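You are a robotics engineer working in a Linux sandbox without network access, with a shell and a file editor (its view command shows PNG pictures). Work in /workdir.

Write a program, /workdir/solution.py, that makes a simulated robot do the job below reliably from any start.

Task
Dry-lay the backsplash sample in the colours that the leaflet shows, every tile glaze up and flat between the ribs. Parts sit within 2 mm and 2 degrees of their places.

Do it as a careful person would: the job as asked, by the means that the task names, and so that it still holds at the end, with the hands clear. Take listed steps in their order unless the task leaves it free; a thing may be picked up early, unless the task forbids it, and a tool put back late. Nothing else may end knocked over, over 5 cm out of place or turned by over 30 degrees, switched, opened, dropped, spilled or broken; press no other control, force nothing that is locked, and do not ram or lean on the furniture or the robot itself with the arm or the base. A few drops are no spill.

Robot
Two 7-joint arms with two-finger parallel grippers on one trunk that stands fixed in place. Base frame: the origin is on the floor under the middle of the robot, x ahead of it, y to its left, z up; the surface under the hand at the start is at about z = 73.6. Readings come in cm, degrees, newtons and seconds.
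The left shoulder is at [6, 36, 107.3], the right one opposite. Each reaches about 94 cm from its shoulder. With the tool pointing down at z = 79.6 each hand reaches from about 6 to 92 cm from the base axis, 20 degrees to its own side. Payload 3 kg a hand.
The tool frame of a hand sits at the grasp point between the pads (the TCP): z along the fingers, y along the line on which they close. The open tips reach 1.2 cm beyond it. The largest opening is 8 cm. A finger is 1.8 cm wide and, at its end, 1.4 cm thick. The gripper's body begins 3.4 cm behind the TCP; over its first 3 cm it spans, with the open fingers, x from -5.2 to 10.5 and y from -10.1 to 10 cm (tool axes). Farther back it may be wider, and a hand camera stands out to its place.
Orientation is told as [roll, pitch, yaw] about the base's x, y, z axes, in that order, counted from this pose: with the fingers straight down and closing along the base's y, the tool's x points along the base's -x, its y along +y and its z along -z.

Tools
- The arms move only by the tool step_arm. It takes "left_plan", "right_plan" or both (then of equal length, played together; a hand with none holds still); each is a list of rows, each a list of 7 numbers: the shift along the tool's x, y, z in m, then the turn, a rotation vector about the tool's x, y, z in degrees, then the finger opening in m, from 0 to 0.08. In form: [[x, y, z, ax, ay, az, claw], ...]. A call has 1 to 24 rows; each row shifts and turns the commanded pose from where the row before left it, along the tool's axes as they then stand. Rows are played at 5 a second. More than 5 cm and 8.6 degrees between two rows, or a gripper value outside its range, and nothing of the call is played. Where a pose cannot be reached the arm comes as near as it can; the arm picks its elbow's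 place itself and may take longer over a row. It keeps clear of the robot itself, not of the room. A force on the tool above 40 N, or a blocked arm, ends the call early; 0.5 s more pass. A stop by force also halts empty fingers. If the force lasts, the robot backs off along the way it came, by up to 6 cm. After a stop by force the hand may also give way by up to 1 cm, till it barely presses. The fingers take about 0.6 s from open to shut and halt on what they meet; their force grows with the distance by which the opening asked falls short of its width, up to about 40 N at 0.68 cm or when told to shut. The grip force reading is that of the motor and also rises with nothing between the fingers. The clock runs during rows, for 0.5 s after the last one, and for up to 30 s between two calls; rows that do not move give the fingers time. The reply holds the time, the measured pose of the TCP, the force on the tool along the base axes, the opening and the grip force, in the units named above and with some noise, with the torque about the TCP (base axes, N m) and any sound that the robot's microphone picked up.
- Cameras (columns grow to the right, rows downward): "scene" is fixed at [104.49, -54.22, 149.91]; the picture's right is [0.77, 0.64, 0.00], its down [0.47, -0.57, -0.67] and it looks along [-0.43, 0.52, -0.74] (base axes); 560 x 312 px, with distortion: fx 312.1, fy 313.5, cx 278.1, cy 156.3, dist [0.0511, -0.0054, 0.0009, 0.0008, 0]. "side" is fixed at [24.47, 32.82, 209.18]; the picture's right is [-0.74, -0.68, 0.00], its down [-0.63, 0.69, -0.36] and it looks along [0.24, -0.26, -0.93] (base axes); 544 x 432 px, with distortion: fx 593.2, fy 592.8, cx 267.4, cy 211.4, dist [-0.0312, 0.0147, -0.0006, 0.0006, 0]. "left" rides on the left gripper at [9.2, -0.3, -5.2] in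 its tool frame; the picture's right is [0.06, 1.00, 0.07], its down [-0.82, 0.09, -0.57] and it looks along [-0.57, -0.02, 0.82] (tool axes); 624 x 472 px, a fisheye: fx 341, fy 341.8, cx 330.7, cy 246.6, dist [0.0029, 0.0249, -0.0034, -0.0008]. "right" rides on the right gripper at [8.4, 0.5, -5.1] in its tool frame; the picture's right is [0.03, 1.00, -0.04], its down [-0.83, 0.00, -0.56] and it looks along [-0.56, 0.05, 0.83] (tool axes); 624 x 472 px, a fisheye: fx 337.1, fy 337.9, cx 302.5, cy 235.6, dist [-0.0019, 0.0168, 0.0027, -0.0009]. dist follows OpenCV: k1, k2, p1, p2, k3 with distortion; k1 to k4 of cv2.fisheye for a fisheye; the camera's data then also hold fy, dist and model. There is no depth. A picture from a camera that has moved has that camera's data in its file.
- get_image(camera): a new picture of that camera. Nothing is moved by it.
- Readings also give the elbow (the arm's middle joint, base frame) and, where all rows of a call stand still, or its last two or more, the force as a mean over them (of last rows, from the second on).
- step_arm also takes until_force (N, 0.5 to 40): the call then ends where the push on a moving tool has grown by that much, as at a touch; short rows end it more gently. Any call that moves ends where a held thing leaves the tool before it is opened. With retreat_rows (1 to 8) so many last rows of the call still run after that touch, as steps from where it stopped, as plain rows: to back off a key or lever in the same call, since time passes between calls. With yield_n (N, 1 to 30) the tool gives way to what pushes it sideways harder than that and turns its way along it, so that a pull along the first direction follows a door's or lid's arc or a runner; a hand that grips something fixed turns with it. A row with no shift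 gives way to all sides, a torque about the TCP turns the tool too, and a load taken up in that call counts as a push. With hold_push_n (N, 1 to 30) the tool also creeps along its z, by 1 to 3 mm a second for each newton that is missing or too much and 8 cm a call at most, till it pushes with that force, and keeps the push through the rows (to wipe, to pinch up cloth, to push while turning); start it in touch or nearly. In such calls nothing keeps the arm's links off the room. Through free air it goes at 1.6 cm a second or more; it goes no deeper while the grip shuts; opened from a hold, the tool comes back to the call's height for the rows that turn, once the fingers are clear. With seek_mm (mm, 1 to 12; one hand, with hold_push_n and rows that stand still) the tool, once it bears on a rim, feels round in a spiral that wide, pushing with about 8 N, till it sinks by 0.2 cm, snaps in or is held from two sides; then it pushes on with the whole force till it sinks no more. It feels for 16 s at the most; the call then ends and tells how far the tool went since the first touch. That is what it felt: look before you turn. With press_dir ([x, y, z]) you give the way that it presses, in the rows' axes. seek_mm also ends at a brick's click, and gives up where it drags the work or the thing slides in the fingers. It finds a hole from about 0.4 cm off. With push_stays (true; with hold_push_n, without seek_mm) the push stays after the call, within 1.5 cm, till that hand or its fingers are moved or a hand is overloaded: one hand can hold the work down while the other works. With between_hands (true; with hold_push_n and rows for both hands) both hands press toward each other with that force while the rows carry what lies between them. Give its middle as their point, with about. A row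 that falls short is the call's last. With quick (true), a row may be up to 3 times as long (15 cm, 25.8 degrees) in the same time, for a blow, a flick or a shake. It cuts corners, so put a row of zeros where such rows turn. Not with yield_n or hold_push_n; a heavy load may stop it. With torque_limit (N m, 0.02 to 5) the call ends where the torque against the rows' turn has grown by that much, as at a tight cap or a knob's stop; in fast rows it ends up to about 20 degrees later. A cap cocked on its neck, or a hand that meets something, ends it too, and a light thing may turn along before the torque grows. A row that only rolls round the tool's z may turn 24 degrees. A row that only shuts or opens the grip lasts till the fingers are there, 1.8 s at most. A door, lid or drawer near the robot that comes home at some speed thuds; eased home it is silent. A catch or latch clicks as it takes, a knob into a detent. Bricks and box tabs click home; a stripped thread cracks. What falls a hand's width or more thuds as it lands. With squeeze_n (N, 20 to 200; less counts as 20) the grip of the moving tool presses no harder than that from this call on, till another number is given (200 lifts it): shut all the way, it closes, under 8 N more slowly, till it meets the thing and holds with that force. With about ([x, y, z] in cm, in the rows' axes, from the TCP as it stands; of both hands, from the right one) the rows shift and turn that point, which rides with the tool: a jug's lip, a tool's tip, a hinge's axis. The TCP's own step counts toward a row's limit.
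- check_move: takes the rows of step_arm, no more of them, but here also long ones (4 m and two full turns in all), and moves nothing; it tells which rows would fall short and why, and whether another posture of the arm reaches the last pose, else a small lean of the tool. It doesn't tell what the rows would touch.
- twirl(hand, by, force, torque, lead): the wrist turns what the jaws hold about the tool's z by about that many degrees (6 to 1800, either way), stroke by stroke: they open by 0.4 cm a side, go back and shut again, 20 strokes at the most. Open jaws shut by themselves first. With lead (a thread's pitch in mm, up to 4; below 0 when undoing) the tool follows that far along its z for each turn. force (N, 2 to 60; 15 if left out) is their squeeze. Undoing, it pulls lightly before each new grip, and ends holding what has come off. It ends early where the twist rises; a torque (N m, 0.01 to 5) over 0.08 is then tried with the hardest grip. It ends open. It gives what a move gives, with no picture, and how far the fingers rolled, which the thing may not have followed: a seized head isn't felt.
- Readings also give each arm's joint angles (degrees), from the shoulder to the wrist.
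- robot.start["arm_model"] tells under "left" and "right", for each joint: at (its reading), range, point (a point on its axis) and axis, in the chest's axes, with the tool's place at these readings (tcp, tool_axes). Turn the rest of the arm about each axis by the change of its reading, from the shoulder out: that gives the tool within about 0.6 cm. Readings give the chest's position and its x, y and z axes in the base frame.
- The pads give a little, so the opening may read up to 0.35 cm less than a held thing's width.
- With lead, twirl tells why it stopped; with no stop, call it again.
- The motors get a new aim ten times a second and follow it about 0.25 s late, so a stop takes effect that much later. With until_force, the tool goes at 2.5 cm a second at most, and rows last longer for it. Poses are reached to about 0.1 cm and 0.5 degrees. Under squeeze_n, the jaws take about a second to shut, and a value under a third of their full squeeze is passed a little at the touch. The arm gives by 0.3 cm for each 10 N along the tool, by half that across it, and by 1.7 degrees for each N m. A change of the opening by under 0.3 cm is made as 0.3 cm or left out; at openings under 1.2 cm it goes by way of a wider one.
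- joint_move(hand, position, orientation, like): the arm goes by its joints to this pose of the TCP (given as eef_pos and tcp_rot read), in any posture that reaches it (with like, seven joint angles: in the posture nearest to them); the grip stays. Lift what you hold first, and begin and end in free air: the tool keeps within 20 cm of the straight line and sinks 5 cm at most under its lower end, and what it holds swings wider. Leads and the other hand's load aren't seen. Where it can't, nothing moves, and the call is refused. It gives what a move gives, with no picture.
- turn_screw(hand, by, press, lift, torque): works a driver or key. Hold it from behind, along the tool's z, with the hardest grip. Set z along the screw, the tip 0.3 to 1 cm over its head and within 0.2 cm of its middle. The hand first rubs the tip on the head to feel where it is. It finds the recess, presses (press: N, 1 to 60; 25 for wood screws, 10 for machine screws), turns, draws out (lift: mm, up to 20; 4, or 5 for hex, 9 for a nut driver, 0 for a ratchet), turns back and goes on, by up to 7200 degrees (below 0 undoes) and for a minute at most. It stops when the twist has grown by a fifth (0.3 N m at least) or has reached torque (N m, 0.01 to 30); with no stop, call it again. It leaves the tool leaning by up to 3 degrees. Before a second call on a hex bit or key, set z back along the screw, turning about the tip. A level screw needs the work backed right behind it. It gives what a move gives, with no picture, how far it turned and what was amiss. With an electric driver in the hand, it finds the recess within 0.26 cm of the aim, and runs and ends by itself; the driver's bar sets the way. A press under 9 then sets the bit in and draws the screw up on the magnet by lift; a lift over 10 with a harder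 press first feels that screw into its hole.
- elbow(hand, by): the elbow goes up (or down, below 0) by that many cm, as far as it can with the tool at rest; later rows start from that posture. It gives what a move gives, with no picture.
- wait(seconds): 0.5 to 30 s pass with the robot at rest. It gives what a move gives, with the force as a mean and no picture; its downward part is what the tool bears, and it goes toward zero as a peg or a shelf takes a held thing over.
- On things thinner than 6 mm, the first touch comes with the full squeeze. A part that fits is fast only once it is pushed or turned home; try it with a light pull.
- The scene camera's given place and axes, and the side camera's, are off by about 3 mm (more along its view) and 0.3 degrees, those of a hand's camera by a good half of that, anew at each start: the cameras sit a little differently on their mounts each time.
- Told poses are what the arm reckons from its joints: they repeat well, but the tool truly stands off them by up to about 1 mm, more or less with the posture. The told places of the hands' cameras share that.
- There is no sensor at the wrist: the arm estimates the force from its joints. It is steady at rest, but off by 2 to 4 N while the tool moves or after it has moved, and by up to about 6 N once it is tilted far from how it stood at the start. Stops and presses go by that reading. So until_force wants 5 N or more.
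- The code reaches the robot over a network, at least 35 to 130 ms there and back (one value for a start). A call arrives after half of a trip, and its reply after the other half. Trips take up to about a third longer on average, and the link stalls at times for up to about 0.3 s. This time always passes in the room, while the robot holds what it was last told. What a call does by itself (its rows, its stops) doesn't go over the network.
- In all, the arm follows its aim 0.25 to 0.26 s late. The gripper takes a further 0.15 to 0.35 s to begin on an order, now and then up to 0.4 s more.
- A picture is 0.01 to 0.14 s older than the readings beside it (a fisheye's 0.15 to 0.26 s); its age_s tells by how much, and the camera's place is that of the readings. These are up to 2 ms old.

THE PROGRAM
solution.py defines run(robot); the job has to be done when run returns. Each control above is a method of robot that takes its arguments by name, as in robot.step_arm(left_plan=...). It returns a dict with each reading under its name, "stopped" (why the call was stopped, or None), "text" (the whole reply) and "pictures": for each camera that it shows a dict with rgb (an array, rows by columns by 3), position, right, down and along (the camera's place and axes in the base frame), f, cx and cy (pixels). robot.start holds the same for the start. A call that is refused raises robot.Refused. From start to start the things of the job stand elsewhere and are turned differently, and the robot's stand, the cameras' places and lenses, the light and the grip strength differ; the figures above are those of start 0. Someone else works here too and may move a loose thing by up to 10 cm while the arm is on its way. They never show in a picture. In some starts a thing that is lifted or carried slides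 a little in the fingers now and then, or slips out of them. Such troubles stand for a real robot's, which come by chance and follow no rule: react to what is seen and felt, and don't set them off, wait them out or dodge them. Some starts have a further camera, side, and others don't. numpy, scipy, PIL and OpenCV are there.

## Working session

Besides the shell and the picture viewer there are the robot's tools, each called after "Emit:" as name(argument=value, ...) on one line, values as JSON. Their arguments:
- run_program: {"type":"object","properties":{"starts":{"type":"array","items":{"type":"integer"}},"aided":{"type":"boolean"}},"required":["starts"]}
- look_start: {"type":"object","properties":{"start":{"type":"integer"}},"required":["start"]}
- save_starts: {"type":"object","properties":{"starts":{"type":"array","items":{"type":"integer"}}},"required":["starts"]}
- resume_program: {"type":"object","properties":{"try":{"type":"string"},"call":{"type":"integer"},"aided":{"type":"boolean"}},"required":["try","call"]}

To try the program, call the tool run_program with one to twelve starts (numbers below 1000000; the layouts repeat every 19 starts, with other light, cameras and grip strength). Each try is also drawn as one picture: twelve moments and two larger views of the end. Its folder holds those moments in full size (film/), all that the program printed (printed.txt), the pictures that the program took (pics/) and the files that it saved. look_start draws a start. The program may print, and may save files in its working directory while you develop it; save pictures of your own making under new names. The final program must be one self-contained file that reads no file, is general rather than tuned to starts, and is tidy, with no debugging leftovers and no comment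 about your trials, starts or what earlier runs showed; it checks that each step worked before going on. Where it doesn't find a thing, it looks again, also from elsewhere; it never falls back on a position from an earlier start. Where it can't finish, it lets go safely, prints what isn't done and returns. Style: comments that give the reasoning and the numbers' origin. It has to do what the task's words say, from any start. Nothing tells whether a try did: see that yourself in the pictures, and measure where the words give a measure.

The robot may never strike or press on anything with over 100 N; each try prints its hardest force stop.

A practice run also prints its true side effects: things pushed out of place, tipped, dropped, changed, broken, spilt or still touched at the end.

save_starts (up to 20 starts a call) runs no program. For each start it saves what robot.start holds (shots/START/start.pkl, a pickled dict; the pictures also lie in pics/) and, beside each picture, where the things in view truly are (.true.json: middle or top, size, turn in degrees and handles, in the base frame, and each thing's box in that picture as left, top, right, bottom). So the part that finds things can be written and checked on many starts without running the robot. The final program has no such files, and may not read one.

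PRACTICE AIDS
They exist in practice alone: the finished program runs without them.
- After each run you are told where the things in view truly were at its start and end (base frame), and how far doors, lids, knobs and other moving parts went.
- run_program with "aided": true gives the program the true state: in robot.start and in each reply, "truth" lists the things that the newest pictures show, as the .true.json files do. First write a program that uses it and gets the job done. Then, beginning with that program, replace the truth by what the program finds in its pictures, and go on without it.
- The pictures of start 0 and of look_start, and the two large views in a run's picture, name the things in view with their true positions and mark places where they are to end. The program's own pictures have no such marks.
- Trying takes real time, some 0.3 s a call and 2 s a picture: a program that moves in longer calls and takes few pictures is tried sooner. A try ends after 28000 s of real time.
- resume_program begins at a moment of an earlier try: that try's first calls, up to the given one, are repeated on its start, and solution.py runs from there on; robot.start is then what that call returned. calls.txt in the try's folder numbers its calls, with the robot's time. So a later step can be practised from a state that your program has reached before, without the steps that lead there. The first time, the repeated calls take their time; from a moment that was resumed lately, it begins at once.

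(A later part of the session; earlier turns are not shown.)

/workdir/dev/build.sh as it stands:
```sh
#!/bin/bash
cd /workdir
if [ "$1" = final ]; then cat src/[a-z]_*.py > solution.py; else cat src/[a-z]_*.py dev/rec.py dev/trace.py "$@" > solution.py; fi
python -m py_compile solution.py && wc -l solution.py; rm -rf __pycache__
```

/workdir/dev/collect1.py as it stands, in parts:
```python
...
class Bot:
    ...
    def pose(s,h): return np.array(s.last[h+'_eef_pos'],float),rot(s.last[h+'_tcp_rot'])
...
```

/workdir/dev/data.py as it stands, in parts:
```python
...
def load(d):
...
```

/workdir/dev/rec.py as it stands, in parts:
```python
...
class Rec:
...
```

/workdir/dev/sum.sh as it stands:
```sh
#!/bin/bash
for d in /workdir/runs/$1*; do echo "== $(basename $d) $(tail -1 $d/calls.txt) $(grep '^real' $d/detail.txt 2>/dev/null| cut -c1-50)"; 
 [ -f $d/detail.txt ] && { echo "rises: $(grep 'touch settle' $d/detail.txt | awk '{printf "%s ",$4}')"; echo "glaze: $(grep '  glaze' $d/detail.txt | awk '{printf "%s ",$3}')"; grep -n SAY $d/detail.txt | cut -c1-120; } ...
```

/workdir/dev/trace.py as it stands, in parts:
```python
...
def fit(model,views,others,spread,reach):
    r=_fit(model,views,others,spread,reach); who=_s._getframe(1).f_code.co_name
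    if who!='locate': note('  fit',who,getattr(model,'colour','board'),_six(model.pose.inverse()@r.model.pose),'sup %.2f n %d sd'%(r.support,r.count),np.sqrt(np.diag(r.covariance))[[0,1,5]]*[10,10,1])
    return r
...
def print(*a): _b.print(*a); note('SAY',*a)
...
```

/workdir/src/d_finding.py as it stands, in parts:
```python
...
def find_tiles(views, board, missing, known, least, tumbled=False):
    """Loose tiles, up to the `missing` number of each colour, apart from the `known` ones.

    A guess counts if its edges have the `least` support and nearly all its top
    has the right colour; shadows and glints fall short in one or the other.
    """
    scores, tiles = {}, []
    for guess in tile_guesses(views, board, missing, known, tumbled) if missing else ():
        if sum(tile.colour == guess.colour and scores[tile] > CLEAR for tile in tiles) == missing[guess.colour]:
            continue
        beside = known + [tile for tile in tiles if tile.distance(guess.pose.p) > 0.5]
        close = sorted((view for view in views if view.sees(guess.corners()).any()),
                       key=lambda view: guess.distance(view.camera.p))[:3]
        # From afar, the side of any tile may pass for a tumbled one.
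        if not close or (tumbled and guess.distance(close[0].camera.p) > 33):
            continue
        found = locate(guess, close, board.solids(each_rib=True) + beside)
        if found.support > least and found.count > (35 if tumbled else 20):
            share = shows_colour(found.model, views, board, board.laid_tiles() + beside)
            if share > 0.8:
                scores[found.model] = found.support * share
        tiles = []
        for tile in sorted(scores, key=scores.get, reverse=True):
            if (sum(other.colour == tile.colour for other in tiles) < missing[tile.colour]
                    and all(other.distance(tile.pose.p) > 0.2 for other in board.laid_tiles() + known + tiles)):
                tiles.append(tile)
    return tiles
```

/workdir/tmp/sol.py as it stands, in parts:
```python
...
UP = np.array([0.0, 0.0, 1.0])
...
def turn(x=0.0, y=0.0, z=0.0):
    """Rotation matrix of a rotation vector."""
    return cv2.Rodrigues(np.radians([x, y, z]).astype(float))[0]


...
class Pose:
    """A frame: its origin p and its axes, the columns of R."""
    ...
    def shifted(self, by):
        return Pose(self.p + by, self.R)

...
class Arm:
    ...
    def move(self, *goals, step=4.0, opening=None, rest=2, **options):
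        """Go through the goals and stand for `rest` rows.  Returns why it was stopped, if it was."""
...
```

```bash
cd /workdir && wc -l solution.py && grep -n "SAY" -B9 runs/010_start14/detail.txt | head -12 | cut -c1-190
```

```text
1651 solution.py
77-    62 129.2 r 3 {'until_force': 9} [80.37, -27.87, 78.25] [-0.2, 0.2, 92.4] F [-0.8, 1.9, -0.8] g 2.5 
78-    63 130.2 r 2 {} [80.44, -27.86, 78.27] [-0.1, -0.3, 92.9] F [0.0, 1.0, -2.1] g 2.5 
79-    64 131.2 r 2 {} [80.45, -27.85, 78.16] [-0.3, 0.2, 92.4] F [0.2, 1.2, -2.6] g 2.5 
80-    65 132.7 r 3 {'until_force': 6} [80.46, -27.86, 76.97] [-0.3, 0.2, 92.4] F [0.7, 1.5, -1.2] g 2.5 
81-    66 133.8 r 1 {} [80.46, -27.86, 76.97] [-0.3, 0.2, 92.4] F [0.8, 1.6, -1.3] g 2.15 
82-    67 get_image
83-  fit pick black 0.8 -0.2 -0.1 -0.0 -0.3 -0.6 sup 1.00 n 19 sd [0.23 0.15 0.24]
84-    68 135.3 r 4 {} [80.45, -27.86, 80.49] [-0.3, 0.2, 92.4] F [-0.1, 0.9, -1.2] g 2.15 
85-    69 137.0 r 10 {} [75.23, -25.96, 80.51] [0.1, 0.0, 91.9] F [-0.4, 0.1, -2.1] g 0.0 stopped in row 6 (right hand): the held thing left the tool; the commanded pose is now the
86:SAY Tile 1 (black): the tile slipped out of the fingers.
--
190-    147 284.0 r 2 {} [82.16, -1.54, 78.1] [-12.1, -13.9, 92.6] F [0.4, 2.1, -1.2] g 2.54 
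```

Emit:
resume_program(try="010_start14", call=70, aided=true)

```text
start 14: the program ran to its end; ended at 1346 s after 641 calls; force stops 0; side effects: none; picture: runs/011_start14/film.png
truly, at the start (base frame, cm): black border tile middle [81.0, -28.7, 75.5], turned -88.0 degrees; black border tile middle [82.5, -12.9, 75.5], turned 71.0 degrees; black border tile middle [82.7, -1.1, 75.5], turned 90.0 degrees; green oblong tile middle [77.5, 16.4, 75.5], turned 9.0 degrees; white oblong tile middle [71.5, -34.3, 75.5], turned 180.0 degrees; yellow square tile middle [71.8, 22.6, 75.5], turned -46.0 degrees; white oblong tile middle [63.1, 15.2, 75.5], turned 166.0 degrees; green oblong tile middle [57.3, -40.9, 75.5], turned 172.0 degrees; white oblong tile middle [76.1, 7.6, 75.5], turned 12.0 degrees; green oblong tile middle [69.8, -43.7, 75.5], turned -21.0 degrees; blue square tile middle [61.6, -49.0, 75.5], turned -168.0 degrees; green oblong tile middle [58.3, -32.9, 75.5], turned 168.0 degrees; white oblong tile middle [63.0, 7.7, 75.5], turned -8.0 degrees; red border tile middle [80.7, -43.7, 75.5], turned -114.0 degrees; red border tile middle [85.5, 15.1, 75.5], turned 73.0 degrees; ribbed backer board middle [66.6, -12.9, 75.8], turned -95.0 degrees
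truly, at the end (base frame, cm): black border tile middle [74.6, -23.9, 76.7], turned 85.0 degrees; black border tile middle [76.5, -3.6, 76.7], turned 84.0 degrees; black border tile middle [75.6, -13.8, 76.7], turned 85.0 degrees; green oblong tile middle [62.5, -2.3, 76.7], turned -95.0 degrees; white oblong tile middle [64.4, -10.1, 76.7], turned 175.0 degrees; yellow square tile middle [67.4, -5.3, 76.7], turned -96.0 degrees; white oblong tile middle [70.8, -23.6, 76.7], turned -95.0 degrees; green oblong tile middle [69.0, -15.7, 76.7], turned 175.0 degrees; white oblong tile middle [61.1, -17.6, 76.7], turned -95.0 degrees; green oblong tile middle [62.9, -25.4, 76.7], turned -5.0 degrees; blue square tile middle [65.9, -20.5, 76.7], turned 175.0 degrees; green oblong tile middle [72.2, -8.3, 76.7], turned -95.0 degrees; white oblong tile middle [70.4, -0.4, 76.7], turned -5.0 degrees; red border tile middle [58.5, -4.5, 76.7], turned -96.0 degrees; red border tile middle [57.1, -19.7, 76.7], turned 85.0 degrees; orange crew t-shirt middle [60.8, -69.4, 78.1], its own corners (two of the hem, then the upper outer ends) [[51.4, -69.3, 74.0], [62.0, -67.7, 73.9], [51.6, -81.5, 74.9], [54.5, -62.8, 73.8]], the middle of its top edge [71.5, -73.6, 74.2], 12% lying open
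Tile 3 (black): no black tile can be got at.
Tile 5 (green): the tile slipped out of the fingers.
Tile 7 (green): the tile slipped out of the fingers.
Tile 14 (red): the tile slipped out of the fingers.
All tiles are laid and checked.
```

```bash
cd /workdir && dev/sum.sh 011; n=$(grep -n "FILL Tile 3" runs/011_start14/detail.txt | cut -d: -f1); grep -m1 surveyed runs/011_start14/detail.txt | cut -c1-200; sed -n "$n,+75p" runs/011_start14/detail.txt | cut -c1-170; grep joint_move -A1 -B1 runs/011_start14/detail.txt | sed -n '1,8p' | cut -c1-120
```

```text
== 011_start14 711 1345.8 s joint_move real 1307.8001589775085 cpu 152.557639327
rises: 0.02 0.00 -0.02 -0.01 0.01 -0.02 -0.02 0.00 0.01 0.01 0.01 0.02 -0.02 0.02 -0.02 
glaze: 1.00 1.00 1.00 1.00 1.00 1.00 1.00 1.00 1.00 1.00 1.00 1.00 1.00 1.00 1.00 
3672:SAY Tile 3 (black): no black tile can be got at.
4362:SAY Tile 5 (green): the tile slipped out of the fingers.
4496:SAY Tile 7 (green): the tile slipped out of the fingers.
4804:SAY Tile 14 (red): the tile slipped out of the fingers.
4937:SAY All tiles are laid and checked.
 surveyed 14 whi [63.04 15.21 75.47] y166 t0; whi [76.01  7.62 75.49] y12 t0; gre [ 57.25 -40.81  75.41] y172 t0; whi [62.89  7.72 75.47] y172 t0; red [ 80.81 -43.61  75.36] y66 t0; gre [ 58.32 -32.84
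FILL Tile 3 (black) (1.75, -2, 2, 0.5, 90)
SAY Tile 3 (black): no black tile can be got at.
 survey [ 75.58 -13.69  78.46]
    167 553.8 r 1 {} [75.5, -13.63, 80.52] [0.3, -0.1, 84.6] F [-0.5, 0.4, -3.0] g 0.0 
    168 557.5 r 16 {} [73.98, -8.47, 91.13] [-0.1, 0.0, -5.1] F [-2.1, 2.3, -0.2] g 8.0 
    169 get_image
    170 559.8 r 8 {} [66.07, -17.75, 91.11] [-0.1, 0.0, -5.1] F [-1.1, 2.6, -1.4] g 8.0 
    171 get_image
  fit follow_board board 0.5 -0.1 -0.7 0.0 0.0 -0.0 sup 0.92 n 310 sd [0.08 0.08 0.04]
  fit attempt black -7.3 -0.7 0.1 0.4 -0.4 -3.3 sup 0.54 n 26 sd [0.58 0.65 1.12]
  fit attempt black 0.2 -0.5 -0.5 -1.1 1.0 3.6 sup 0.52 n 45 sd [0.71 1.51 2.16]
  fit attempt black 1.5 5.6 -0.5 -0.9 0.2 -2.2 sup 0.45 n 51 sd [0.46 0.68 1.17]
  fit attempt black -0.1 -0.6 0.5 -2.7 -0.9 -6.7 sup 0.47 n 51 sd [0.49 1.72 2.23]
  fit attempt black 4.3 -1.8 0.1 -3.3 -0.5 -8.1 sup 0.44 n 51 sd [0.87 1.83 2.4 ]
  fit attempt black 3.4 0.4 -0.5 -4.2 -0.4 -2.2 sup 0.39 n 53 sd [1.05 1.53 2.09]
  fit attempt black 2.4 7.5 0.2 -0.4 -0.2 -8.1 sup 0.43 n 30 sd [0.67 0.45 0.7 ]
  fit attempt black -1.1 -0.4 0.2 2.6 0.0 -0.9 sup 0.46 n 50 sd [0.55 2.05 2.75]
  fit attempt black -4.2 5.7 0.4 -0.5 -0.6 -8.1 sup 0.39 n 40 sd [0.56 0.62 1.01]
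  fit attempt black 1.3 -1.4 0.6 -2.1 -0.2 -4.8 sup 0.50 n 48 sd [1.8  2.07 2.57]
  fit attempt black 1.9 5.7 0.3 -0.8 -0.2 4.4 sup 0.29 n 47 sd [0.54 0.72 1.06]
  fit attempt black 0.3 0.1 -0.6 -0.9 0.4 -6.2 sup 0.50 n 47 sd [0.56 0.74 1.26]
  fit attempt black 1.5 5.6 -0.5 -0.9 0.2 -2.2 sup 0.45 n 51 sd [0.46 0.68 1.17]
  fit attempt black -0.1 -0.6 0.5 -2.7 -0.9 -6.7 sup 0.47 n 51 sd [0.49 1.72 2.23]
  fit attempt black 0.9 -7.3 1.9 -3.5 -2.0 -6.8 sup 0.29 n 51 sd [1.33 2.15 2.57]
  fit attempt black 1.9 -1.3 0.6 -2.1 -0.1 -4.5 sup 0.50 n 48 sd [1.79 2.07 2.58]
  fit attempt black 3.7 -6.3 0.0 0.0 -0.0 -8.0 sup 0.56 n 45 sd [0.47 0.3  0.39]
  fit attempt black 0.0 -0.0 0.0 0.0 -0.0 -0.0 sup 0.56 n 45 sd [0.47 0.3  0.39]
  fit attempt black -7.5 4.8 0.0 -0.7 -0.1 -8.6 sup 0.43 n 42 sd [0.51 0.63 0.96]
  fit attempt black 4.2 -1.6 0.5 -1.7 -0.4 -4.4 sup 0.38 n 55 sd [0.71 1.76 1.98]
  fit attempt black 7.5 5.2 0.2 -0.6 -0.4 5.1 sup 0.29 n 47 sd [0.55 0.75 1.1 ]
  fit attempt black 3.7 -0.0 -0.6 -0.9 0.4 -6.8 sup 0.50 n 47 sd [0.56 0.72 1.25]
  fit attempt black -0.0 -0.0 0.0 0.0 -0.0 0.0 sup 0.56 n 45 sd [0.47 0.3  0.39]
  fit attempt black 0.0 -0.0 0.0 0.0 -0.0 0.0 sup 0.56 n 45 sd [0.47 0.3  0.39]
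  fit attempt black -1.8 -0.4 -0.1 0.1 0.0 0.1 sup 0.22 n 37 sd [0.78 2.62 3.74]
  fit attempt black -0.1 -0.8 -0.2 0.1 0.2 1.6 sup 0.25 n 40 sd [0.65 2.69 3.72]
  fit attempt black -0.0 6.0 0.0 0.0 -0.0 0.0 sup 0.56 n 45 sd [0.47 0.3  0.39]
  fit attempt black 0.0 0.0 0.0 0.0 -0.0 -0.0 sup 0.56 n 45 sd [0.47 0.3  0.39]
  fit attempt black -6.0 -0.0 0.0 0.0 -0.0 -0.0 sup 0.56 n 45 sd [0.47 0.3  0.39]
  fit attempt black -0.0 -0.0 0.0 0.0 -0.0 0.0 sup 0.56 n 45 sd [0.47 0.3  0.39]
  fit attempt black 5.9 -0.0 0.0 0.0 -0.0 0.0 sup 0.56 n 45 sd [0.47 0.3  0.39]
  fit attempt black 0.0 -0.0 0.0 0.0 -0.0 -0.0 sup 0.56 n 45 sd [0.47 0.3  0.39]
  fit attempt black 3.8 -2.8 -0.3 0.0 0.0 0.3 sup 0.38 n 80 sd [1.13 0.57 0.71]
  fit attempt black 0.2 -0.0 -0.3 0.0 0.0 0.0 sup 0.39 n 80 sd [1.11 0.57 0.71]
  fit attempt black 0.3 -4.1 -2.5 11.0 -0.0 -0.7 sup 0.67 n 82 sd [1.04 2.23 3.68]
  fit attempt black 1.2 -4.0 -2.6 7.0 0.4 -1.9 sup 0.68 n 82 sd [0.9  2.21 3.47]
  fit attempt black 0.0 -5.9 -0.3 0.0 0.0 -0.0 sup 0.39 n 80 sd [1.1  0.57 0.71]
  fit attempt black 1.2 -4.6 -1.5 3.6 -0.3 -2.0 sup 0.69 n 81 sd [0.84 2.13 3.32]
  fit attempt black -1.1 1.1 -3.1 10.1 -0.2 -2.8 sup 0.60 n 84 sd [0.93 2.3  3.56]
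  fit attempt black 1.4 6.5 2.0 -4.5 0.1 0.5 sup 0.47 n 81 sd [2.02 2.45 3.55]
  fit attempt black 0.7 -0.1 -0.3 0.0 -0.0 -0.2 sup 0.42 n 77 sd [0.97 0.56 0.75]
  fit attempt black 5.2 -5.9 -1.4 3.6 0.3 1.5 sup 0.61 n 76 sd [0.99 2.3  3.69]
  fit attempt black -1.0 0.1 -0.3 -0.0 -0.0 0.1 sup 0.48 n 84 sd [0.78 0.57 0.73]
  fit attempt black 3.3 -5.6 -1.3 3.5 -0.2 -0.4 sup 0.61 n 84 sd [0.81 2.2  3.42]
  fit attempt black -3.0 1.7 -4.7 5.3 0.3 1.5 sup 0.50 n 77 sd [5.49 2.77 4.52]
  fit attempt black 1.6 -2.5 -0.3 0.0 0.0 1.7 sup 0.39 n 80 sd [1.11 0.57 0.71]
  fit attempt black 5.2 -7.7 -0.3 0.0 0.0 2.8 sup 0.43 n 78 sd [0.97 0.57 0.74]
  fit attempt black 5.1 -5.9 -1.3 3.6 0.3 1.6 sup 0.59 n 76 sd [1.01 2.31 3.72]
  fit attempt black 6.0 7.4 -0.3 -3.3 1.4 2.1 sup 0.43 n 79 sd [1.51 2.56 3.65]
  fit attempt black 3.1 1.3 1.5 -5.1 0.2 0.7 sup 0.41 n 75 sd [1.53 2.87 4.01]
  fit attempt black -2.4 -5.5 -2.8 7.6 -0.1 2.1 sup 0.53 n 74 sd [1.3  2.86 4.18]
  fit attempt black 13.7 8.6 2.3 -4.6 0.7 1.6 sup 0.41 n 70 sd [1.83 2.87 4.46]
  fit attempt black 8.6 -3.5 -2.6 6.6 -0.3 0.5 sup 0.62 n 84 sd [0.9  2.23 3.51]
  fit attempt black 2.2 8.1 2.1 -4.5 0.2 -1.1 sup 0.56 n 80 sd [1.39 2.42 3.41]
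  fit attempt black -3.0 1.7 -4.7 5.3 0.3 1.5 sup 0.50 n 77 sd [5.49 2.77 4.52]
  fit attempt black 1.6 -2.5 -0.3 0.0 0.0 1.7 sup 0.39 n 80 sd [1.11 0.57 0.71]
  fit attempt black -1.3 -2.1 -0.3 0.0 0.0 2.9 sup 0.39 n 80 sd [1.11 0.57 0.71]
  fit attempt black 1.2 -4.6 -1.5 3.6 -0.3 -2.0 sup 0.69 n 81 sd [0.84 2.13 3.32]
  fit attempt black -4.7 1.6 -3.4 12.5 0.3 0.7 sup 0.64 n 84 sd [0.96 2.18 3.61]
  fit attempt black -0.0 9.1 1.7 -5.5 -0.2 -1.3 sup 0.49 n 82 sd [1.39 2.46 3.61]
  fit attempt black -6.6 -3.7 -2.8 7.4 -0.2 0.6 sup 0.61 n 83 sd [1.07 2.22 3.63]
  fit attempt black 0.7 6.4 2.0 -4.8 0.2 0.3 sup 0.33 n 77 sd [4.82 2.69 4.15]
  fit attempt black -8.9 -4.5 -2.7 6.6 -0.4 -2.1 sup 0.66 n 84 sd [0.88 2.22 3.49]
  fit attempt black 10.1 -0.3 1.1 -3.4 -0.2 5.3 sup 0.47 n 84 sd [1.38 2.35 3.44]
  fit attempt black -0.6 -4.4 -0.1 0.1 0.0 7.3 sup 0.37 n 55 sd [0.62 0.55 0.78]
  fit attempt black 0.0 -0.9 -0.1 0.0 0.0 2.9 sup 0.32 n 55 sd [0.72 0.52 0.74]
  fit attempt black -4.4 -2.0 -0.1 -0.0 -0.0 3.8 sup 0.28 n 55 sd [0.67 0.43 0.51]
    5 151.4 r 12 {} [41.91, -45.94, 99.7] [-0.2, 0.1, -0.2] F [-1.2, 2.5, -1.0] g 8.0 
    6 joint_move
    7 156.5 l 12 {} [62.01, -2.62, 81.05] [-0.1, -0.1, -5.1] F [-2.6, -1.1, -0.9] g 0.0 
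--
    19 181.0 l 2 {} [42.07, 46.06, 99.57] [-0.2, 0.0, -0.2] F [-0.9, -1.3, -0.5] g 7.98 
    20 joint_move
    21 186.8 l 21 {} [66.1, -13.14, 87.17] [0.0, 0.1, -95.2] F [-1.8, -2.0, -0.1] g 7.98 
--
```

View /workdir/runs/011_start14/film.png

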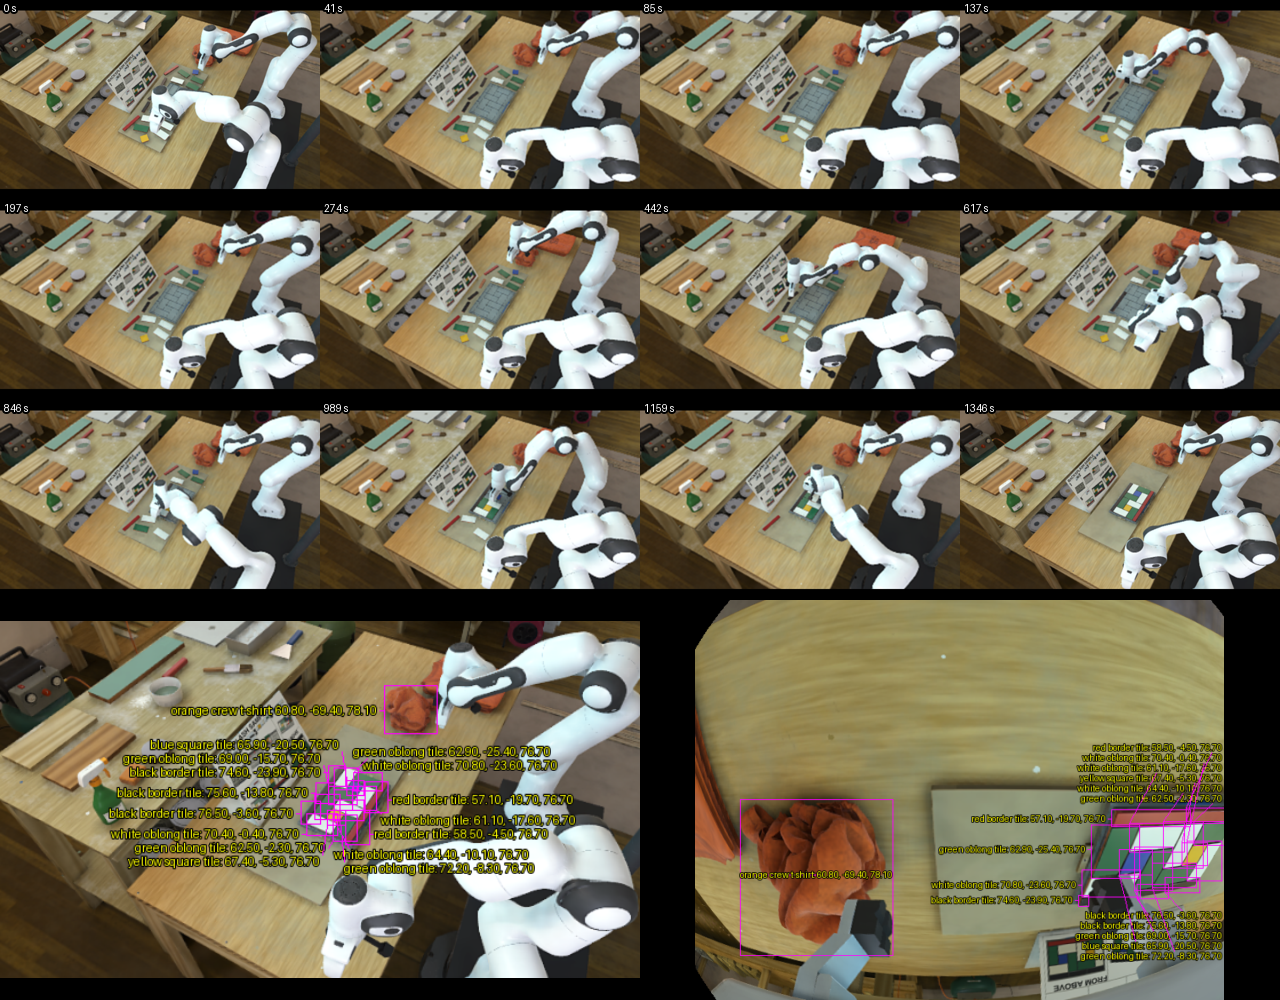

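```bash
cd /workdir && sed -i "s/if who!='locate'/if who not in('locate','attempt')/" dev/trace.py && sed -i 's/camera.p) > 33)/camera.p) > 38)/' src/d_finding.py; grep -v "fit attempt" runs/011_start14/detail.txt > tmp/d.txt; n=$(grep -n "plan.*BACK" tmp/d.txt | head -1| cut -d: -f1); sed -n "$n,+42p" tmp/d.txt | cut -c1-150; dev/build.sh; python - <<'E'
import pickle
L=pickle.load(open('/workdir/runs/011_start14/log.pkl','rb'))
for h in ('left','right'):
    print(h,[int(r[h+'_joint angles'][2]) for n,k,r in L[::16] if h+'_joint angles' in r])
    print([r[h+'_joint angles'] for n,k,r in L if h+'_tcp_rot' in r and abs(r[h+'_tcp_rot'][1])>70][:1])
    print([r[h+'_joint angles'] for n,k,r in L if n=='joint_move' and k['hand']==h][:2])
E
```

```text
 plan fetch right blaBACK [ 81.3  -26.97  75.45] y91 t0 hold [0.15 0.   1.6 ] 7 slack 3.9
    176 585.2 r 19 {} [81.31, -26.74, 82.14] [0.0, 7.1, 91.3] F [-2.0, 2.1, 0.1] g 8.0 
    177 get_image
  locate black 0.6 -0.0 -0.1 -0.0 -0.0 0.0 sup 0.83 n 33 [ 81.3  -26.91  75.44] 91.3
    178 588.1 r 9 {} [81.24, -26.55, 80.7] [0.1, 7.1, 91.4] F [0.4, 2.9, 0.3] g 2.59 
    179 590.0 r 3 {'until_force': 9} [81.26, -26.53, 78.4] [0.1, 7.1, 91.4] F [-1.1, 2.2, 0.2] g 2.59 
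    180 591.1 r 2 {} [81.3, -26.65, 78.29] [-0.4, 6.9, 91.3] F [-0.1, 1.6, -0.2] g 2.59 
    181 592.0 r 2 {} [81.27, -26.54, 78.29] [0.1, 7.1, 91.4] F [-0.9, 2.7, 0.1] g 2.59 
    182 593.0 r 2 {} [81.34, -26.72, 78.42] [0.3, 6.6, 91.3] F [-0.5, 2.3, 0.6] g 2.59 
    183 594.5 r 3 {'until_force': 6} [81.3, -26.79, 77.17] [0.3, 6.6, 91.4] F [0.8, 2.4, -0.2] g 2.59 
    184 595.7 r 1 {} [81.3, -26.79, 77.17] [0.3, 6.6, 91.4] F [0.8, 2.4, -0.3] g 2.15 
    185 get_image
  fit pick black 0.4 0.3 0.0 0.0 0.1 0.0 sup 1.00 n 19 sd [0.18 0.15 0.23]
    186 598.9 r 13 {} [81.34, -26.83, 89.54] [0.3, 6.6, 91.4] F [-0.5, 0.3, -0.4] g 2.15 
    187 604.3 r 24 {} [45.16, -1.57, 90.18] [2.4, -83.3, 87.3] F [-1.0, 0.0, 0.3] g 2.15 
    188 605.5 r 3 {} [45.14, -1.56, 90.16] [2.8, -83.3, 86.9] F [-1.0, -0.2, 0.3] g 2.15 
    189 611.3 l 24 {} [45.13, 7.32, 92.27] [74.9, -90.0, -165.0] F [4.9, -2.0, -1.2] g 3.78 
    190 612.5 l 3 {} [45.09, 7.3, 92.27] [46.5, -90.0, -136.4] F [4.6, -3.3, 0.5] g 3.78 
    191 615.8 l 9 {'until_force': 9} [45.14, 1.28, 92.22] [38.0, -90.0, -128.0] F [3.5, -2.7, -0.9] g 3.78 
    192 617.0 l 1 {} [45.17, 1.29, 92.22] [50.3, -90.0, -140.2] F [4.3, -3.2, -1.5] g 2.18 
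  release [ 32.   136.92 133.14]
    193 618.2 r 1 {} [45.11, -1.56, 90.17] [2.6, -83.3, 87.2] F [-0.2, -1.2, -0.2] g 2.83 
    194 620.3 r 8 {} [45.12, -7.48, 90.84] [2.6, -83.3, 87.2] F [-1.0, 1.0, 1.7] g 2.83 
    195 621.9 r 5 {} [45.16, -7.56, 95.7] [3.0, -83.3, 86.8] F [-0.6, 1.0, -1.2] g 2.83 
    196 630.4 r 24 {} [41.96, -45.98, 99.75] [0.1, 0.3, 0.0] F [0.5, -0.1, -0.8] g 8.0 
    197 631.4 r 2 {} [41.96, -45.96, 99.75] [0.1, 0.2, 0.0] F [0.3, -0.2, -0.8] g 8.0 
    198 joint_move
    199 637.4 l 17 {} [49.51, -22.58, 89.83] [0.3, -0.1, -95.6] F [-1.6, 0.7, -0.5] g 2.18 
    200 643.5 l 6 {'until_force': 9} [49.47, -22.59, 77.06] [0.3, -0.1, -95.6] F [-0.9, -1.1, -0.2] g 2.18 
    201 647.1 l 16 {'until_force': 6} [49.51, -22.63, 75.42] [0.3, -0.1, -95.6] F [-1.6, -0.1, 0.3] g 2.18 stopped in row 15 (left hand): the force on
  release [-13.79  72.19 -24.44]
    202 648.5 l 1 {} [49.48, -22.55, 75.4] [0.3, -0.1, -95.6] F [-0.4, -1.0, 0.7] g 2.89 
 plan lay right bla [ 49.7  -20.33  74.24] y85 t0 hold [0.   0.   1.51] 0 slack 32.7
    203 649.9 l 4 {} [49.47, -22.57, 86.42] [0.3, -0.1, -95.6] F [0.5, -1.9, -2.1] g 2.89 
    204 655.7 l 22 {} [41.94, 46.12, 99.42] [0.0, 0.2, 0.0] F [-0.3, -0.1, -0.3] g 7.96 
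    205 joint_move
    206 664.7 r 15 {} [49.7, -20.35, 80.85] [0.0, 0.1, 84.6] F [1.1, 2.3, -0.3] g 8.0 
    207 get_image
  locate black 1.3 0.6 -0.3 -0.0 0.0 -0.2 sup 1.00 n 33 [ 49.65 -20.2   74.22] 84.5
    208 666.9 r 5 {} [49.61, -20.23, 80.54] [0.0, 0.1, 84.6] F [0.1, 1.7, -0.9] g 2.51 
    209 669.3 r 3 {'until_force': 9} [49.62, -20.23, 76.96] [0.0, 0.1, 84.6] F [-0.7, 1.5, -1.2] g 2.51 
    210 670.3 r 2 {} [49.7, -20.19, 77.08] [0.0, 0.1, 84.6] F [-0.2, 1.2, -0.3] g 2.51 
    211 671.3 r 2 {} [49.65, -20.09, 77.08] [0.0, 0.1, 84.6] F [-0.9, 0.9, -0.4] g 2.51 
1651 solution.py
left [-8, 13, 13, 13, 19, 18, 18, 18, 18, 18, 18, -27, 13, 13, 13, 28, 14, 14, 14, 23, 19, 22, 37, 14, 14, 14, 14, 14, 14, 14, 36, 13, 13, 16, 31, 33, 12]
[[45.7, 21.7, -33.0, 144.4, 107.4, 96.4, -160.5]]
[[-35.8, -26.0, 20.8, 155.6, 12.0, 49.6, -25.0], [-28.2, -25.2, 13.2, 155.7, 7.3, 49.4, -21.2]]
right [3, 19, 1, 37, 7, 17, 29, 32, 30, 24, 19, 73, 21, 19, 13, 13, 15, 29, 27, 14, 14, 14, 14, 16, 17, 12, 14, 12, 29, 14, 13, 9, 18, 14, 14, 14, 15]
[[-59.6, 91.7, 73.9, 147.2, 17.3, 1.1, -121.6]]
[[-29.4, -25.7, 14.5, 155.9, 8.0, 49.4, -21.4], [-29.2, -25.4, 14.1, 155.7, 7.8, 49.6, -21.4]]
```

Emit:
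resume_program(try="010_start0", call=77, aided=true)

```text
start 0: the program ran to its end; ended at 1226 s after 573 calls; force stops 1, the hardest at 40 N; side effects: none; picture: runs/012_start0/film.png
truly, at the start (base frame, cm): black border tile middle [78.5, -11.1, 75.3], turned -96.0 degrees; black border tile middle [77.1, 1.0, 75.3], turned -83.0 degrees; black border tile middle [79.1, 14.2, 75.3], turned -95.0 degrees; green oblong tile middle [70.5, 20.6, 75.3], turned -177.0 degrees; white oblong tile middle [71.1, -28.2, 75.3], turned -177.0 degrees; yellow square tile middle [63.1, 36.2, 75.3], turned 90.0 degrees; white oblong tile middle [56.8, -30.8, 75.3], turned 173.0 degrees; green oblong tile middle [58.0, 21.8, 75.3], turned -170.0 degrees; white oblong tile middle [57.2, 30.2, 75.3], turned 175.0 degrees; green oblong tile middle [70.2, 28.9, 75.3], turned 18.0 degrees; blue square tile middle [65.1, -36.0, 75.3], turned -12.0 degrees; green oblong tile middle [57.0, -23.5, 75.3], turned -172.0 degrees; white oblong tile middle [69.1, -21.6, 75.3], turned 176.0 degrees; red border tile middle [79.6, -28.1, 75.3], turned 95.0 degrees; red border tile middle [78.9, 30.4, 75.3], turned 91.0 degrees; ribbed backer board middle [63.1, -0.2, 75.6], turned -89.0 degrees
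truly, at the end (base frame, cm): black border tile middle [72.2, -0.1, 76.6], turned -89.0 degrees; black border tile middle [72.0, 10.3, 76.6], turned -89.0 degrees; black border tile middle [72.4, -10.4, 76.6], turned -89.0 degrees; green oblong tile middle [68.2, 5.0, 76.6], turned 91.0 degrees; white oblong tile middle [68.4, -10.4, 76.6], turned -89.0 degrees; yellow square tile middle [63.0, 7.6, 76.6], turned 91.0 degrees; white oblong tile middle [58.0, -5.5, 76.6], turned -89.0 degrees; green oblong tile middle [57.8, 10.1, 76.6], turned 91.0 degrees; white oblong tile middle [65.5, 12.7, 76.6], turned -179.0 degrees; green oblong tile middle [60.8, -13.2, 76.6], turned 1.0 degrees; blue square tile middle [63.3, -8.0, 76.6], turned 1.0 degrees; green oblong tile middle [65.8, -2.7, 76.6], turned -179.0 degrees; white oblong tile middle [60.5, 2.3, 76.6], turned -179.0 degrees; red border tile middle [54.0, 7.4, 76.6], turned 91.0 degrees; red border tile middle [54.3, -8.1, 76.6], turned 91.0 degrees; orange crew t-shirt middle [63.5, -57.0, 77.9], its own corners (two of the hem, then the upper outer ends) [[54.2, -57.9, 73.9], [64.5, -55.2, 73.7], [55.7, -70.0, 74.8], [56.6, -51.2, 73.7]], the middle of its top edge [74.6, -60.0, 74.0], 12% lying open
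Tile 5 (green): the green tile is not where it was.
All tiles are laid and checked.
```

```bash
cd /workdir && dev/sum.sh 012; f=runs/012_start0/detail.txt; n=$(grep -n "plan.*SIDE" $f | head -1| cut -d: -f1); sed -n "$n,+32p" $f | cut -c1-175; python - <<'E'
import pickle
L=pickle.load(open('/workdir/runs/012_start0/log.pkl','rb'))
import re
for i,(n,k,r) in enumerate(L):
    if r.get('stopped') and i:
        x=re.findall(r'([\d.]+) N',r['stopped'])
        if any(float(v)>12 for v in x): print(i,r['stopped'])
    if 'heard' in r.get('text',''): print(i,[l for l in r['text'].split('\n') if 'heard' in l])
E
```

```text
== 012_start0 650 1225.9 s joint_move real 1148.1096813678741 cpu 106.048713527
rises: -0.00 0.01 0.02 -0.00 0.01 -0.02 -0.00 0.01 -0.00 -0.01 0.02 0.03 -0.00 0.01 -0.00 0.01 
glaze: 1.00 1.00 1.00 1.00 1.00 1.00 1.00 0.92 1.00 1.00 1.00 1.00 0.70 1.00 1.00 
259:SAY Tile 5 (green): the green tile is not where it was.
774:SAY All tiles are laid and checked.
 plan fetch left blaSIDE [77.3  14.52 75.94] y-94 t0 hold [0.   0.   2.05] 0 slack 5.7
    112 410.2 r 3 {} [72.15, -0.09, 86.42] [0.3, -0.1, 91.3] F [-0.5, -0.5, -3.5] g 0.0 
    113 414.4 r 18 {} [41.83, -46.07, 99.48] [0.3, -0.2, -0.1] F [1.0, -0.2, -1.7] g 7.96 
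    114 joint_move
    115 419.4 l 17 {} [77.3, 14.45, 83.03] [0.0, 0.0, -93.9] F [0.2, 1.2, 1.4] g 7.96 
    116 get_image
  locate black 0.3 0.4 -0.0 -0.0 -0.1 0.1 sup 0.96 n 42 [77.34 14.48 75.94] -93.7
    117 421.6 l 7 {} [77.38, 14.49, 80.37] [-0.1, -0.1, -93.8] F [-0.5, 1.1, 0.4] g 1.51 
    118 423.1 l 3 {'until_force': 9} [77.38, 14.48, 79.24] [-0.1, -0.1, -93.8] F [0.4, 0.6, 1.8] g 1.51 
    119 424.2 l 2 {} [77.39, 14.48, 79.25] [-0.1, -0.1, -93.8] F [0.3, 0.5, 2.0] g 1.51 
    120 425.2 l 2 {} [77.26, 14.49, 79.16] [0.3, 0.2, -93.3] F [0.0, 0.6, 0.8] g 1.51 
    121 426.2 l 2 {} [77.38, 14.48, 79.13] [-0.1, -0.1, -93.8] F [-0.6, 1.7, 2.8] g 1.51 
    122 427.8 l 3 {'until_force': 6} [77.39, 14.48, 77.98] [-0.1, -0.1, -93.8] F [0.3, 0.5, 0.8] g 1.51 
    123 429.0 l 1 {} [77.39, 14.48, 77.99] [-0.1, -0.1, -93.8] F [0.5, 1.4, 1.8] g 1.07 
    124 get_image
  fit pick black 0.6 0.2 0.1 -0.0 0.0 0.3 sup 1.00 n 26 sd [0.24 0.11 0.17]
    125 430.8 l 5 {} [77.34, 14.53, 82.02] [-0.1, -0.1, -93.8] F [-0.1, 0.8, -0.6] g 1.07 
    126 435.6 l 21 {} [45.82, 2.63, 82.15] [29.6, 0.1, -89.5] F [0.1, -0.7, -1.9] g 1.07 
    127 438.2 l 3 {'until_force': 9} [45.78, 2.58, 78.29] [29.6, 0.1, -89.5] F [-1.0, 0.5, -1.2] g 1.07 
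    128 441.8 l 16 {'until_force': 6} [45.78, 2.58, 76.6] [29.6, 0.1, -89.5] F [0.0, -0.2, 0.4] g 1.07 stopped in row 15 (left hand): the force on the tool changed by as much 
  release [-46.61  72.87 -17.77]
    129 443.1 l 1 {} [45.72, 2.61, 76.59] [29.9, 0.2, -89.5] F [0.3, 0.3, -0.5] g 1.77 
    130 445.9 l 11 {'until_force': 9} [43.25, 2.59, 76.62] [29.9, 0.2, -89.5] F [0.5, -0.3, -1.8] g 1.77 
 survey [46.82  2.47 74.88]
    131 447.2 l 3 {} [43.2, 2.51, 82.87] [29.8, 0.2, -89.5] F [-0.4, 0.7, -1.1] g 1.77 
    132 452.6 l 20 {} [44.57, 7.47, 91.01] [0.1, -0.4, 1.4] F [0.4, 1.7, 1.3] g 8.01 
    133 get_image
    134 455.0 l 8 {} [37.84, -2.69, 90.98] [0.1, -0.4, 1.4] F [0.6, 1.2, 0.1] g 8.01 
    135 get_image
  fit follow_board board -1.3 0.4 0.4 0.0 0.0 -0.0 sup 0.88 n 331 sd [0.26 0.14 0.08]
 surveyed 13 whi [ 56.88 -30.83  75.35] y173 t0; whi [57.23 30.25 75.42] y175 t0; gre [57.99 21.82 75.39] y11 t0; whi [ 71.2  -28.19  75.37] y4 t0; blu [ 65.16 -35.95  75.34] 
TRUTH green [ -6.47 -23.2   -0.72] yaw -172 tilt 0 | err 45.02 
 plan lay right bla [46.3   2.6  74.18] y90 t0 hold [0.   0.   1.51] 0 slack 23.6
251 stopped in row 13 (left hand): the force on the tool passed its limit at 40 N (the readings are from after the stop); the commanded pose is now the measured one
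```

```bash
cd /workdir && f=runs/012_start0/detail.txt; n=$(grep -n "^    251 " $f | head -1| cut -d: -f1); sed -n "$((n-24)),$((n+8))p" $f | cut -c1-150; echo; grep -n "TRUTH\|survey\b" $f | cut -c1-150; grep -m1 surveyed $f | tr ';' '\n' | grep gre;  sed -n 250,259p $f | cut -c1-150
```

```text
    231 663.5 l 5 {} [70.5, 20.74, 80.31] [-0.2, 0.4, 3.6] F [1.6, 0.3, 0.4] g 5.17 
    232 665.5 l 3 {'until_force': 9} [70.51, 20.74, 77.95] [-0.2, 0.4, 3.6] F [-1.1, 0.3, 1.3] g 5.17 
    233 666.5 l 2 {} [70.64, 20.74, 78.07] [0.1, 0.0, 3.7] F [-0.1, 0.6, 2.7] g 5.17 
    234 668.0 l 3 {'until_force': 6} [70.62, 20.75, 76.88] [0.1, 0.0, 3.6] F [0.0, 0.8, 0.9] g 5.17 
    235 669.7 l 1 {} [70.61, 20.75, 76.89] [0.1, 0.0, 3.6] F [0.2, 1.0, 0.5] g 4.78 
    236 get_image
  fit pick green -0.0 -0.1 0.3 0.1 0.1 0.1 sup 1.00 n 29 sd [0.16 0.1  0.16]
    237 671.4 l 4 {} [70.61, 20.68, 80.36] [0.1, 0.0, 3.7] F [-0.1, 1.1, -0.3] g 4.78 
    238 675.3 l 16 {} [64.19, 6.99, 80.39] [-0.1, 0.1, -89.0] F [-0.5, 1.0, 0.6] g 4.78 
    239 get_image
  fit aim_at green -0.1 0.1 0.1 0.1 0.0 -0.2 sup 0.92 n 29 sd [0.16 0.12 0.17]
  fit follow_board board -0.8 0.3 -0.5 -0.0 0.0 -0.5 sup 0.96 n 80 sd [0.13 0.09 0.06]
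    240 677.5 l 7 {} [68.18, 5.04, 80.35] [-0.1, 0.1, -89.3] F [-0.4, -0.3, 0.3] g 4.78 
    241 678.9 l 3 {'until_force': 9} [68.24, 5.02, 79.53] [-0.1, 0.1, -89.3] F [0.6, 0.4, 0.0] g 4.78 
    242 679.9 l 2 {} [68.06, 5.03, 79.6] [0.2, -0.3, -89.3] F [-0.1, 0.2, 0.4] g 4.78 
    243 681.0 l 2 {} [68.24, 5.0, 79.52] [-0.1, 0.1, -89.7] F [0.4, 0.7, 0.1] g 4.78 
    244 682.0 l 2 {} [68.24, 5.0, 79.59] [-0.5, -0.2, -89.2] F [-0.7, 1.7, 1.1] g 4.78 
    245 683.9 l 6 {'until_force': 6} [68.22, 5.04, 78.82] [-0.5, -0.2, -89.3] F [-1.3, -0.7, -0.5] g 4.78 
    246 685.9 l 8 {'until_force': 6} [68.18, 5.01, 78.42] [-0.2, -0.2, -89.2] F [-2.4, 1.6, 7.2] g 4.78 stopped in row 7 (left hand): the force on the
  release [-0.12  0.05  3.03]
    247 687.4 l 1 {} [68.18, 5.02, 78.43] [-0.2, -0.2, -89.2] F [0.6, 0.1, 1.7] g 5.49 
    248 688.2 l 1 {} [68.15, 5.03, 80.4] [-0.2, -0.2, -89.2] F [-0.6, 0.6, 0.6] g 5.49 
    249 690.5 l 5 {} [68.16, 5.02, 80.42] [-0.2, -0.2, -89.2] F [-0.7, 0.3, 0.7] g 0.0 
    250 691.8 l 3 {'until_force': 9} [68.18, 5.02, 79.86] [-0.2, -0.2, -89.2] F [-0.6, 0.9, 0.5] g 0.0 
    251 694.9 l 20 {'until_force': 6} [68.21, 5.08, 78.43] [0.0, -0.1, -89.5] F [-0.8, 0.1, 1.7] g 0.94 stopped in row 13 (left hand): the force on th
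  touch settle left 0.01
FILL Tile 6 (white) (0.5, 2.5, 2, 1, 0)
 plan lay left whi [57.26 30.16 75.41] y175 t0 hold [0.   0.   1.51] 0 slack 28.0
    252 695.8 l 1 {} [68.22, 5.06, 80.42] [0.0, -0.2, -89.5] F [0.4, 1.6, 0.3] g 0.0 
    253 700.2 l 15 {} [57.24, 30.12, 81.91] [0.2, -0.1, -5.1] F [0.0, 1.4, -0.1] g 8.01 
    254 get_image
  locate white -0.3 -0.8 -0.0 -0.0 -0.0 -0.0 sup 1.00 n 39 [57.29 30.24 75.4 ] 174.7
    255 702.5 l 5 {} [57.27, 30.18, 80.37] [0.2, 0.0, -5.1] F [0.0, 1.0, 0.6] g 5.1 

50: survey
73:TRUTH black [14.42 14.44 -0.12] yaw -94 tilt 90 | err 0.05 yaw -94 tilt 0
165: survey [46.82  2.47 74.88]
173:TRUTH green [ -6.47 -23.2   -0.72] yaw -172 tilt 0 | err 45.02 
260: survey [64.07 21.89 85.1 ]
 gre [57.99 21.82 75.39] y11 t0
 gre [ 57.13 -23.49  75.31] y9 t0
 gre [70.18 28.93 75.39] y19 t0
 gre [70.56 20.66 75.39] y4 t0
FILL Tile 5 (green) (1, 1, 2, 1, 90)
 plan lay left gre [68.19 20.09 76.58] y3 t0 hold [0.   0.   1.51] 0 slack 15.8
    194 554.8 l 1 {} [63.01, 7.58, 80.42] [0.2, -0.3, -88.8] F [0.0, 1.4, 1.3] g 0.0 
    195 559.5 l 16 {} [68.23, 20.11, 83.1] [0.0, 0.4, 2.7] F [0.7, 0.4, 1.0] g 7.98 
    196 get_image
  locate green 18.8 1.9 -0.1 -0.0 -0.0 0.4 sup 0.67 n 39 [70.06 20.37 76.56] 3.3
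    197 562.1 l 6 {} [64.07, 21.89, 85.1] [0.0, 0.5, 2.7] F [-0.2, 1.2, 1.0] g 7.98 
    198 get_image
  locate green 18.8 2.0 -0.4 -0.0 -0.1 0.4 sup 0.44 n 78 [70.06 20.39 76.53] 3.3
SAY Tile 5 (green): the green tile is not where it was.
```

```bash
cd /workdir && python - <<'E'
import pickle,glob,re,os,numpy as np
for d in sorted(glob.glob('runs/0*')):
    if not os.path.exists(d+'/log.pkl') or int(d[5:8])<7: continue
    L=pickle.load(open(d+'/log.pkl','rb')); nt=0; ns=0
    for i,(n,k,r) in enumerate(L):
        if n!='step_arm': continue
        h='left' if 'left_plan' in k else 'right'; shut=k[h+'_plan'][-1][6]==0
        if r['stopped'] and k.get('until_force')==6: nt+=r[h+'_finger_gap']<1; ns+=r[h+'_finger_gap']>=1
        if (r['stopped'] and 'limit' in r['stopped']) or 'heard' in r['text']:
            p=[x for x in L[:i] if x[0]=='step_arm'][-1][2]
            print(' ',d[5:],i,{a:b for a,b in k.items() if 'plan' not in a},'rows',len(k[h+'_plan']),'from',p[h+'_eef_pos'],p[h+'_tcp_rot'],'to',r[h+'_eef_pos'],r[h+'_tcp_rot'],'g',r[h+'_finger_gap'],r[h+'_finger_force'],(r['stopped'] or '')[11:85],[l[:60] for l in r['text'].split('\n') if 'heard' in l])
    print(d,'touches',nt,'held touches',ns); del L
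E
```

```text
runs/007_start0 touches 11 held touches 1
runs/007_start10 touches 0 held touches 0
runs/009_start1 touches 21 held touches 16
runs/009_start3 touches 19 held touches 15
  010_start0 290 {'until_force': 18} rows 21 from [72.31, -0.13, 78.75] [0.1, -0.2, 90.6] to [72.32, -0.14, 78.52] [0.1, -0.2, 90.6] g 0.0 31.4  ['heard: crash']
runs/010_start0 touches 12 held touches 19
  010_start10 146 {'until_force': 18} rows 21 from [70.51, 4.75, 79.18] [-0.2, 0.0, 88.7] to [70.5, 4.97, 78.91] [0.1, -0.2, 88.6] g 0.0 0.1 row 9 (right hand): the force on the tool passed its limit at 40 N (the re []
runs/010_start10 touches 26 held touches 16
runs/010_start14 touches 22 held touches 12
  010_start17 98 {'until_force': 18} rows 21 from [72.31, 14.24, 79.07] [-0.1, 0.2, -92.7] to [72.02, 14.6, 78.87] [-0.1, 0.2, -93.1] g 0.99 0.0 row 10 (left hand): the force on the tool passed its limit at 40 N (the re []
runs/010_start17 touches 29 held touches 17
runs/011_start14 touches 19 held touches 16
  012_start0 251 {'until_force': 6} rows 20 from [68.18, 5.02, 79.86] [-0.2, -0.2, -89.2] to [68.21, 5.08, 78.43] [0.0, -0.1, -89.5] g 0.94 3.5 row 13 (left hand): the force on the tool passed its limit at 40 N (the re []
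runs/012_start0 touches 20 held touches 16
```

```bash
cd /workdir && sed -n '326,329p' runs/012_start0/calls.txt; python - <<'E'
import pickle
L=pickle.load(open('/workdir/runs/012_start0/log.pkl','rb'))
print(L[251][2]['text'][:1400]); print([ (i,r['stopped'][:17]) for i,(n,k,r) in enumerate(L) if i and r.get('stopped') and len(list(k.values())[0])==20])
open('/workdir/dev/exp3.py','w').write('''

def run(robot):
    r=robot.step_arm(**%r); _b.print(r['stopped'][:90],r['left_eef_pos'])
    R=Rec(robot); R.start.update(r); a=Arm(R,'left'); a.opening=0; base=a.pose; rng=np.random.default_rng(1); out=Counter()
    for i in range(300):
        kind=i%%2
        t=base@Pose([*rng.uniform(-.08,.08,2),0],turn(*rng.uniform(-.3,.3,3)))
        if kind: t=t@Pose(R=turn(0,0,20))
        a.move(t.shifted(rng.uniform(.3,.45)*UP),rest=0)
        s=a.move(t.shifted(-1*UP),step=.15,rest=0,until_force=6)
        out[kind,'limit' in s]+=1
        if 'limit' in s: _b.print(i,kind,s[:90],a.pose.p,R.last['left_tcp_rot'],a.gap)
    _b.print(out)
'''%L[251][1])
E
dev/build.sh dev/exp3.py
```

```text
326 690.5 s step_arm
327 691.8 s step_arm
328 694.9 s step_arm
329 695.8 s step_arm
time_s: 694.9
left_eef_pos: [68.21, 5.08, 78.43]
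left_tcp_rot: [0.0, -0.1, -89.5]
left_ft_force: [-0.8, 0.1, 1.7]
left_wrist_torque: [-0.07, -0.24, 0.17]
left_finger_gap: 0.94
left_finger_force: 3.5
left_joint angles: [-2.5, 55.7, 35.4, 88.3, -39.2, 48.9, -42.0]
left_elbow: [36.1, 32.5, 119.51]
right_eef_pos: [42.0, -46.09, 99.68]
right_tcp_rot: [-0.1, 0.0, 0.2]
right_ft_force: [-0.6, 1.0, -1.6]
right_wrist_torque: [-0.16, -0.2, -0.16]
right_finger_gap: 7.96
right_finger_force: 0.0
right_joint angles: [-28.6, -25.4, 13.4, 155.8, 7.4, 49.2, -21.4]
right_elbow: [1.4, -31.3, 139.29]
left joints allow a turn about the tool's z of: [170.0, -200.0]
chest position: [-0.02, 0.01, 107.31]
chest axes: [[1.0, 0.0, 0.0001], [0.0, 1.0, 0.0], [-0.0001, 0.0, 1.0]]
stops so far: 1, the hardest at 40 N
stopped in row 13 (left hand): the force on the tool passed its limit at 40 N (the readings are from after the stop); the commanded pose is now the measured one
[(88, 'stopped in row 13'), (111, 'stopped in row 13'), (164, 'stopped in row 13'), (193, 'stopped in row 14'), (251, 'stopped in row 13'), (276, 'stopped in row 13'), (306, 'stopped in row 12'), (334, 'stopped in row 14'), (359, 'stopped in row 14'), (387, 'stopped in row 13'), (421, 'stopped in row 13'), (452, 'stopped in row 14'), (481, 'stopped in row 14'), (509, 'stopped in row 14'), (553, 'stopped in row 12'), (570, 'stopped in row 13')]
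1665 solution.py
```

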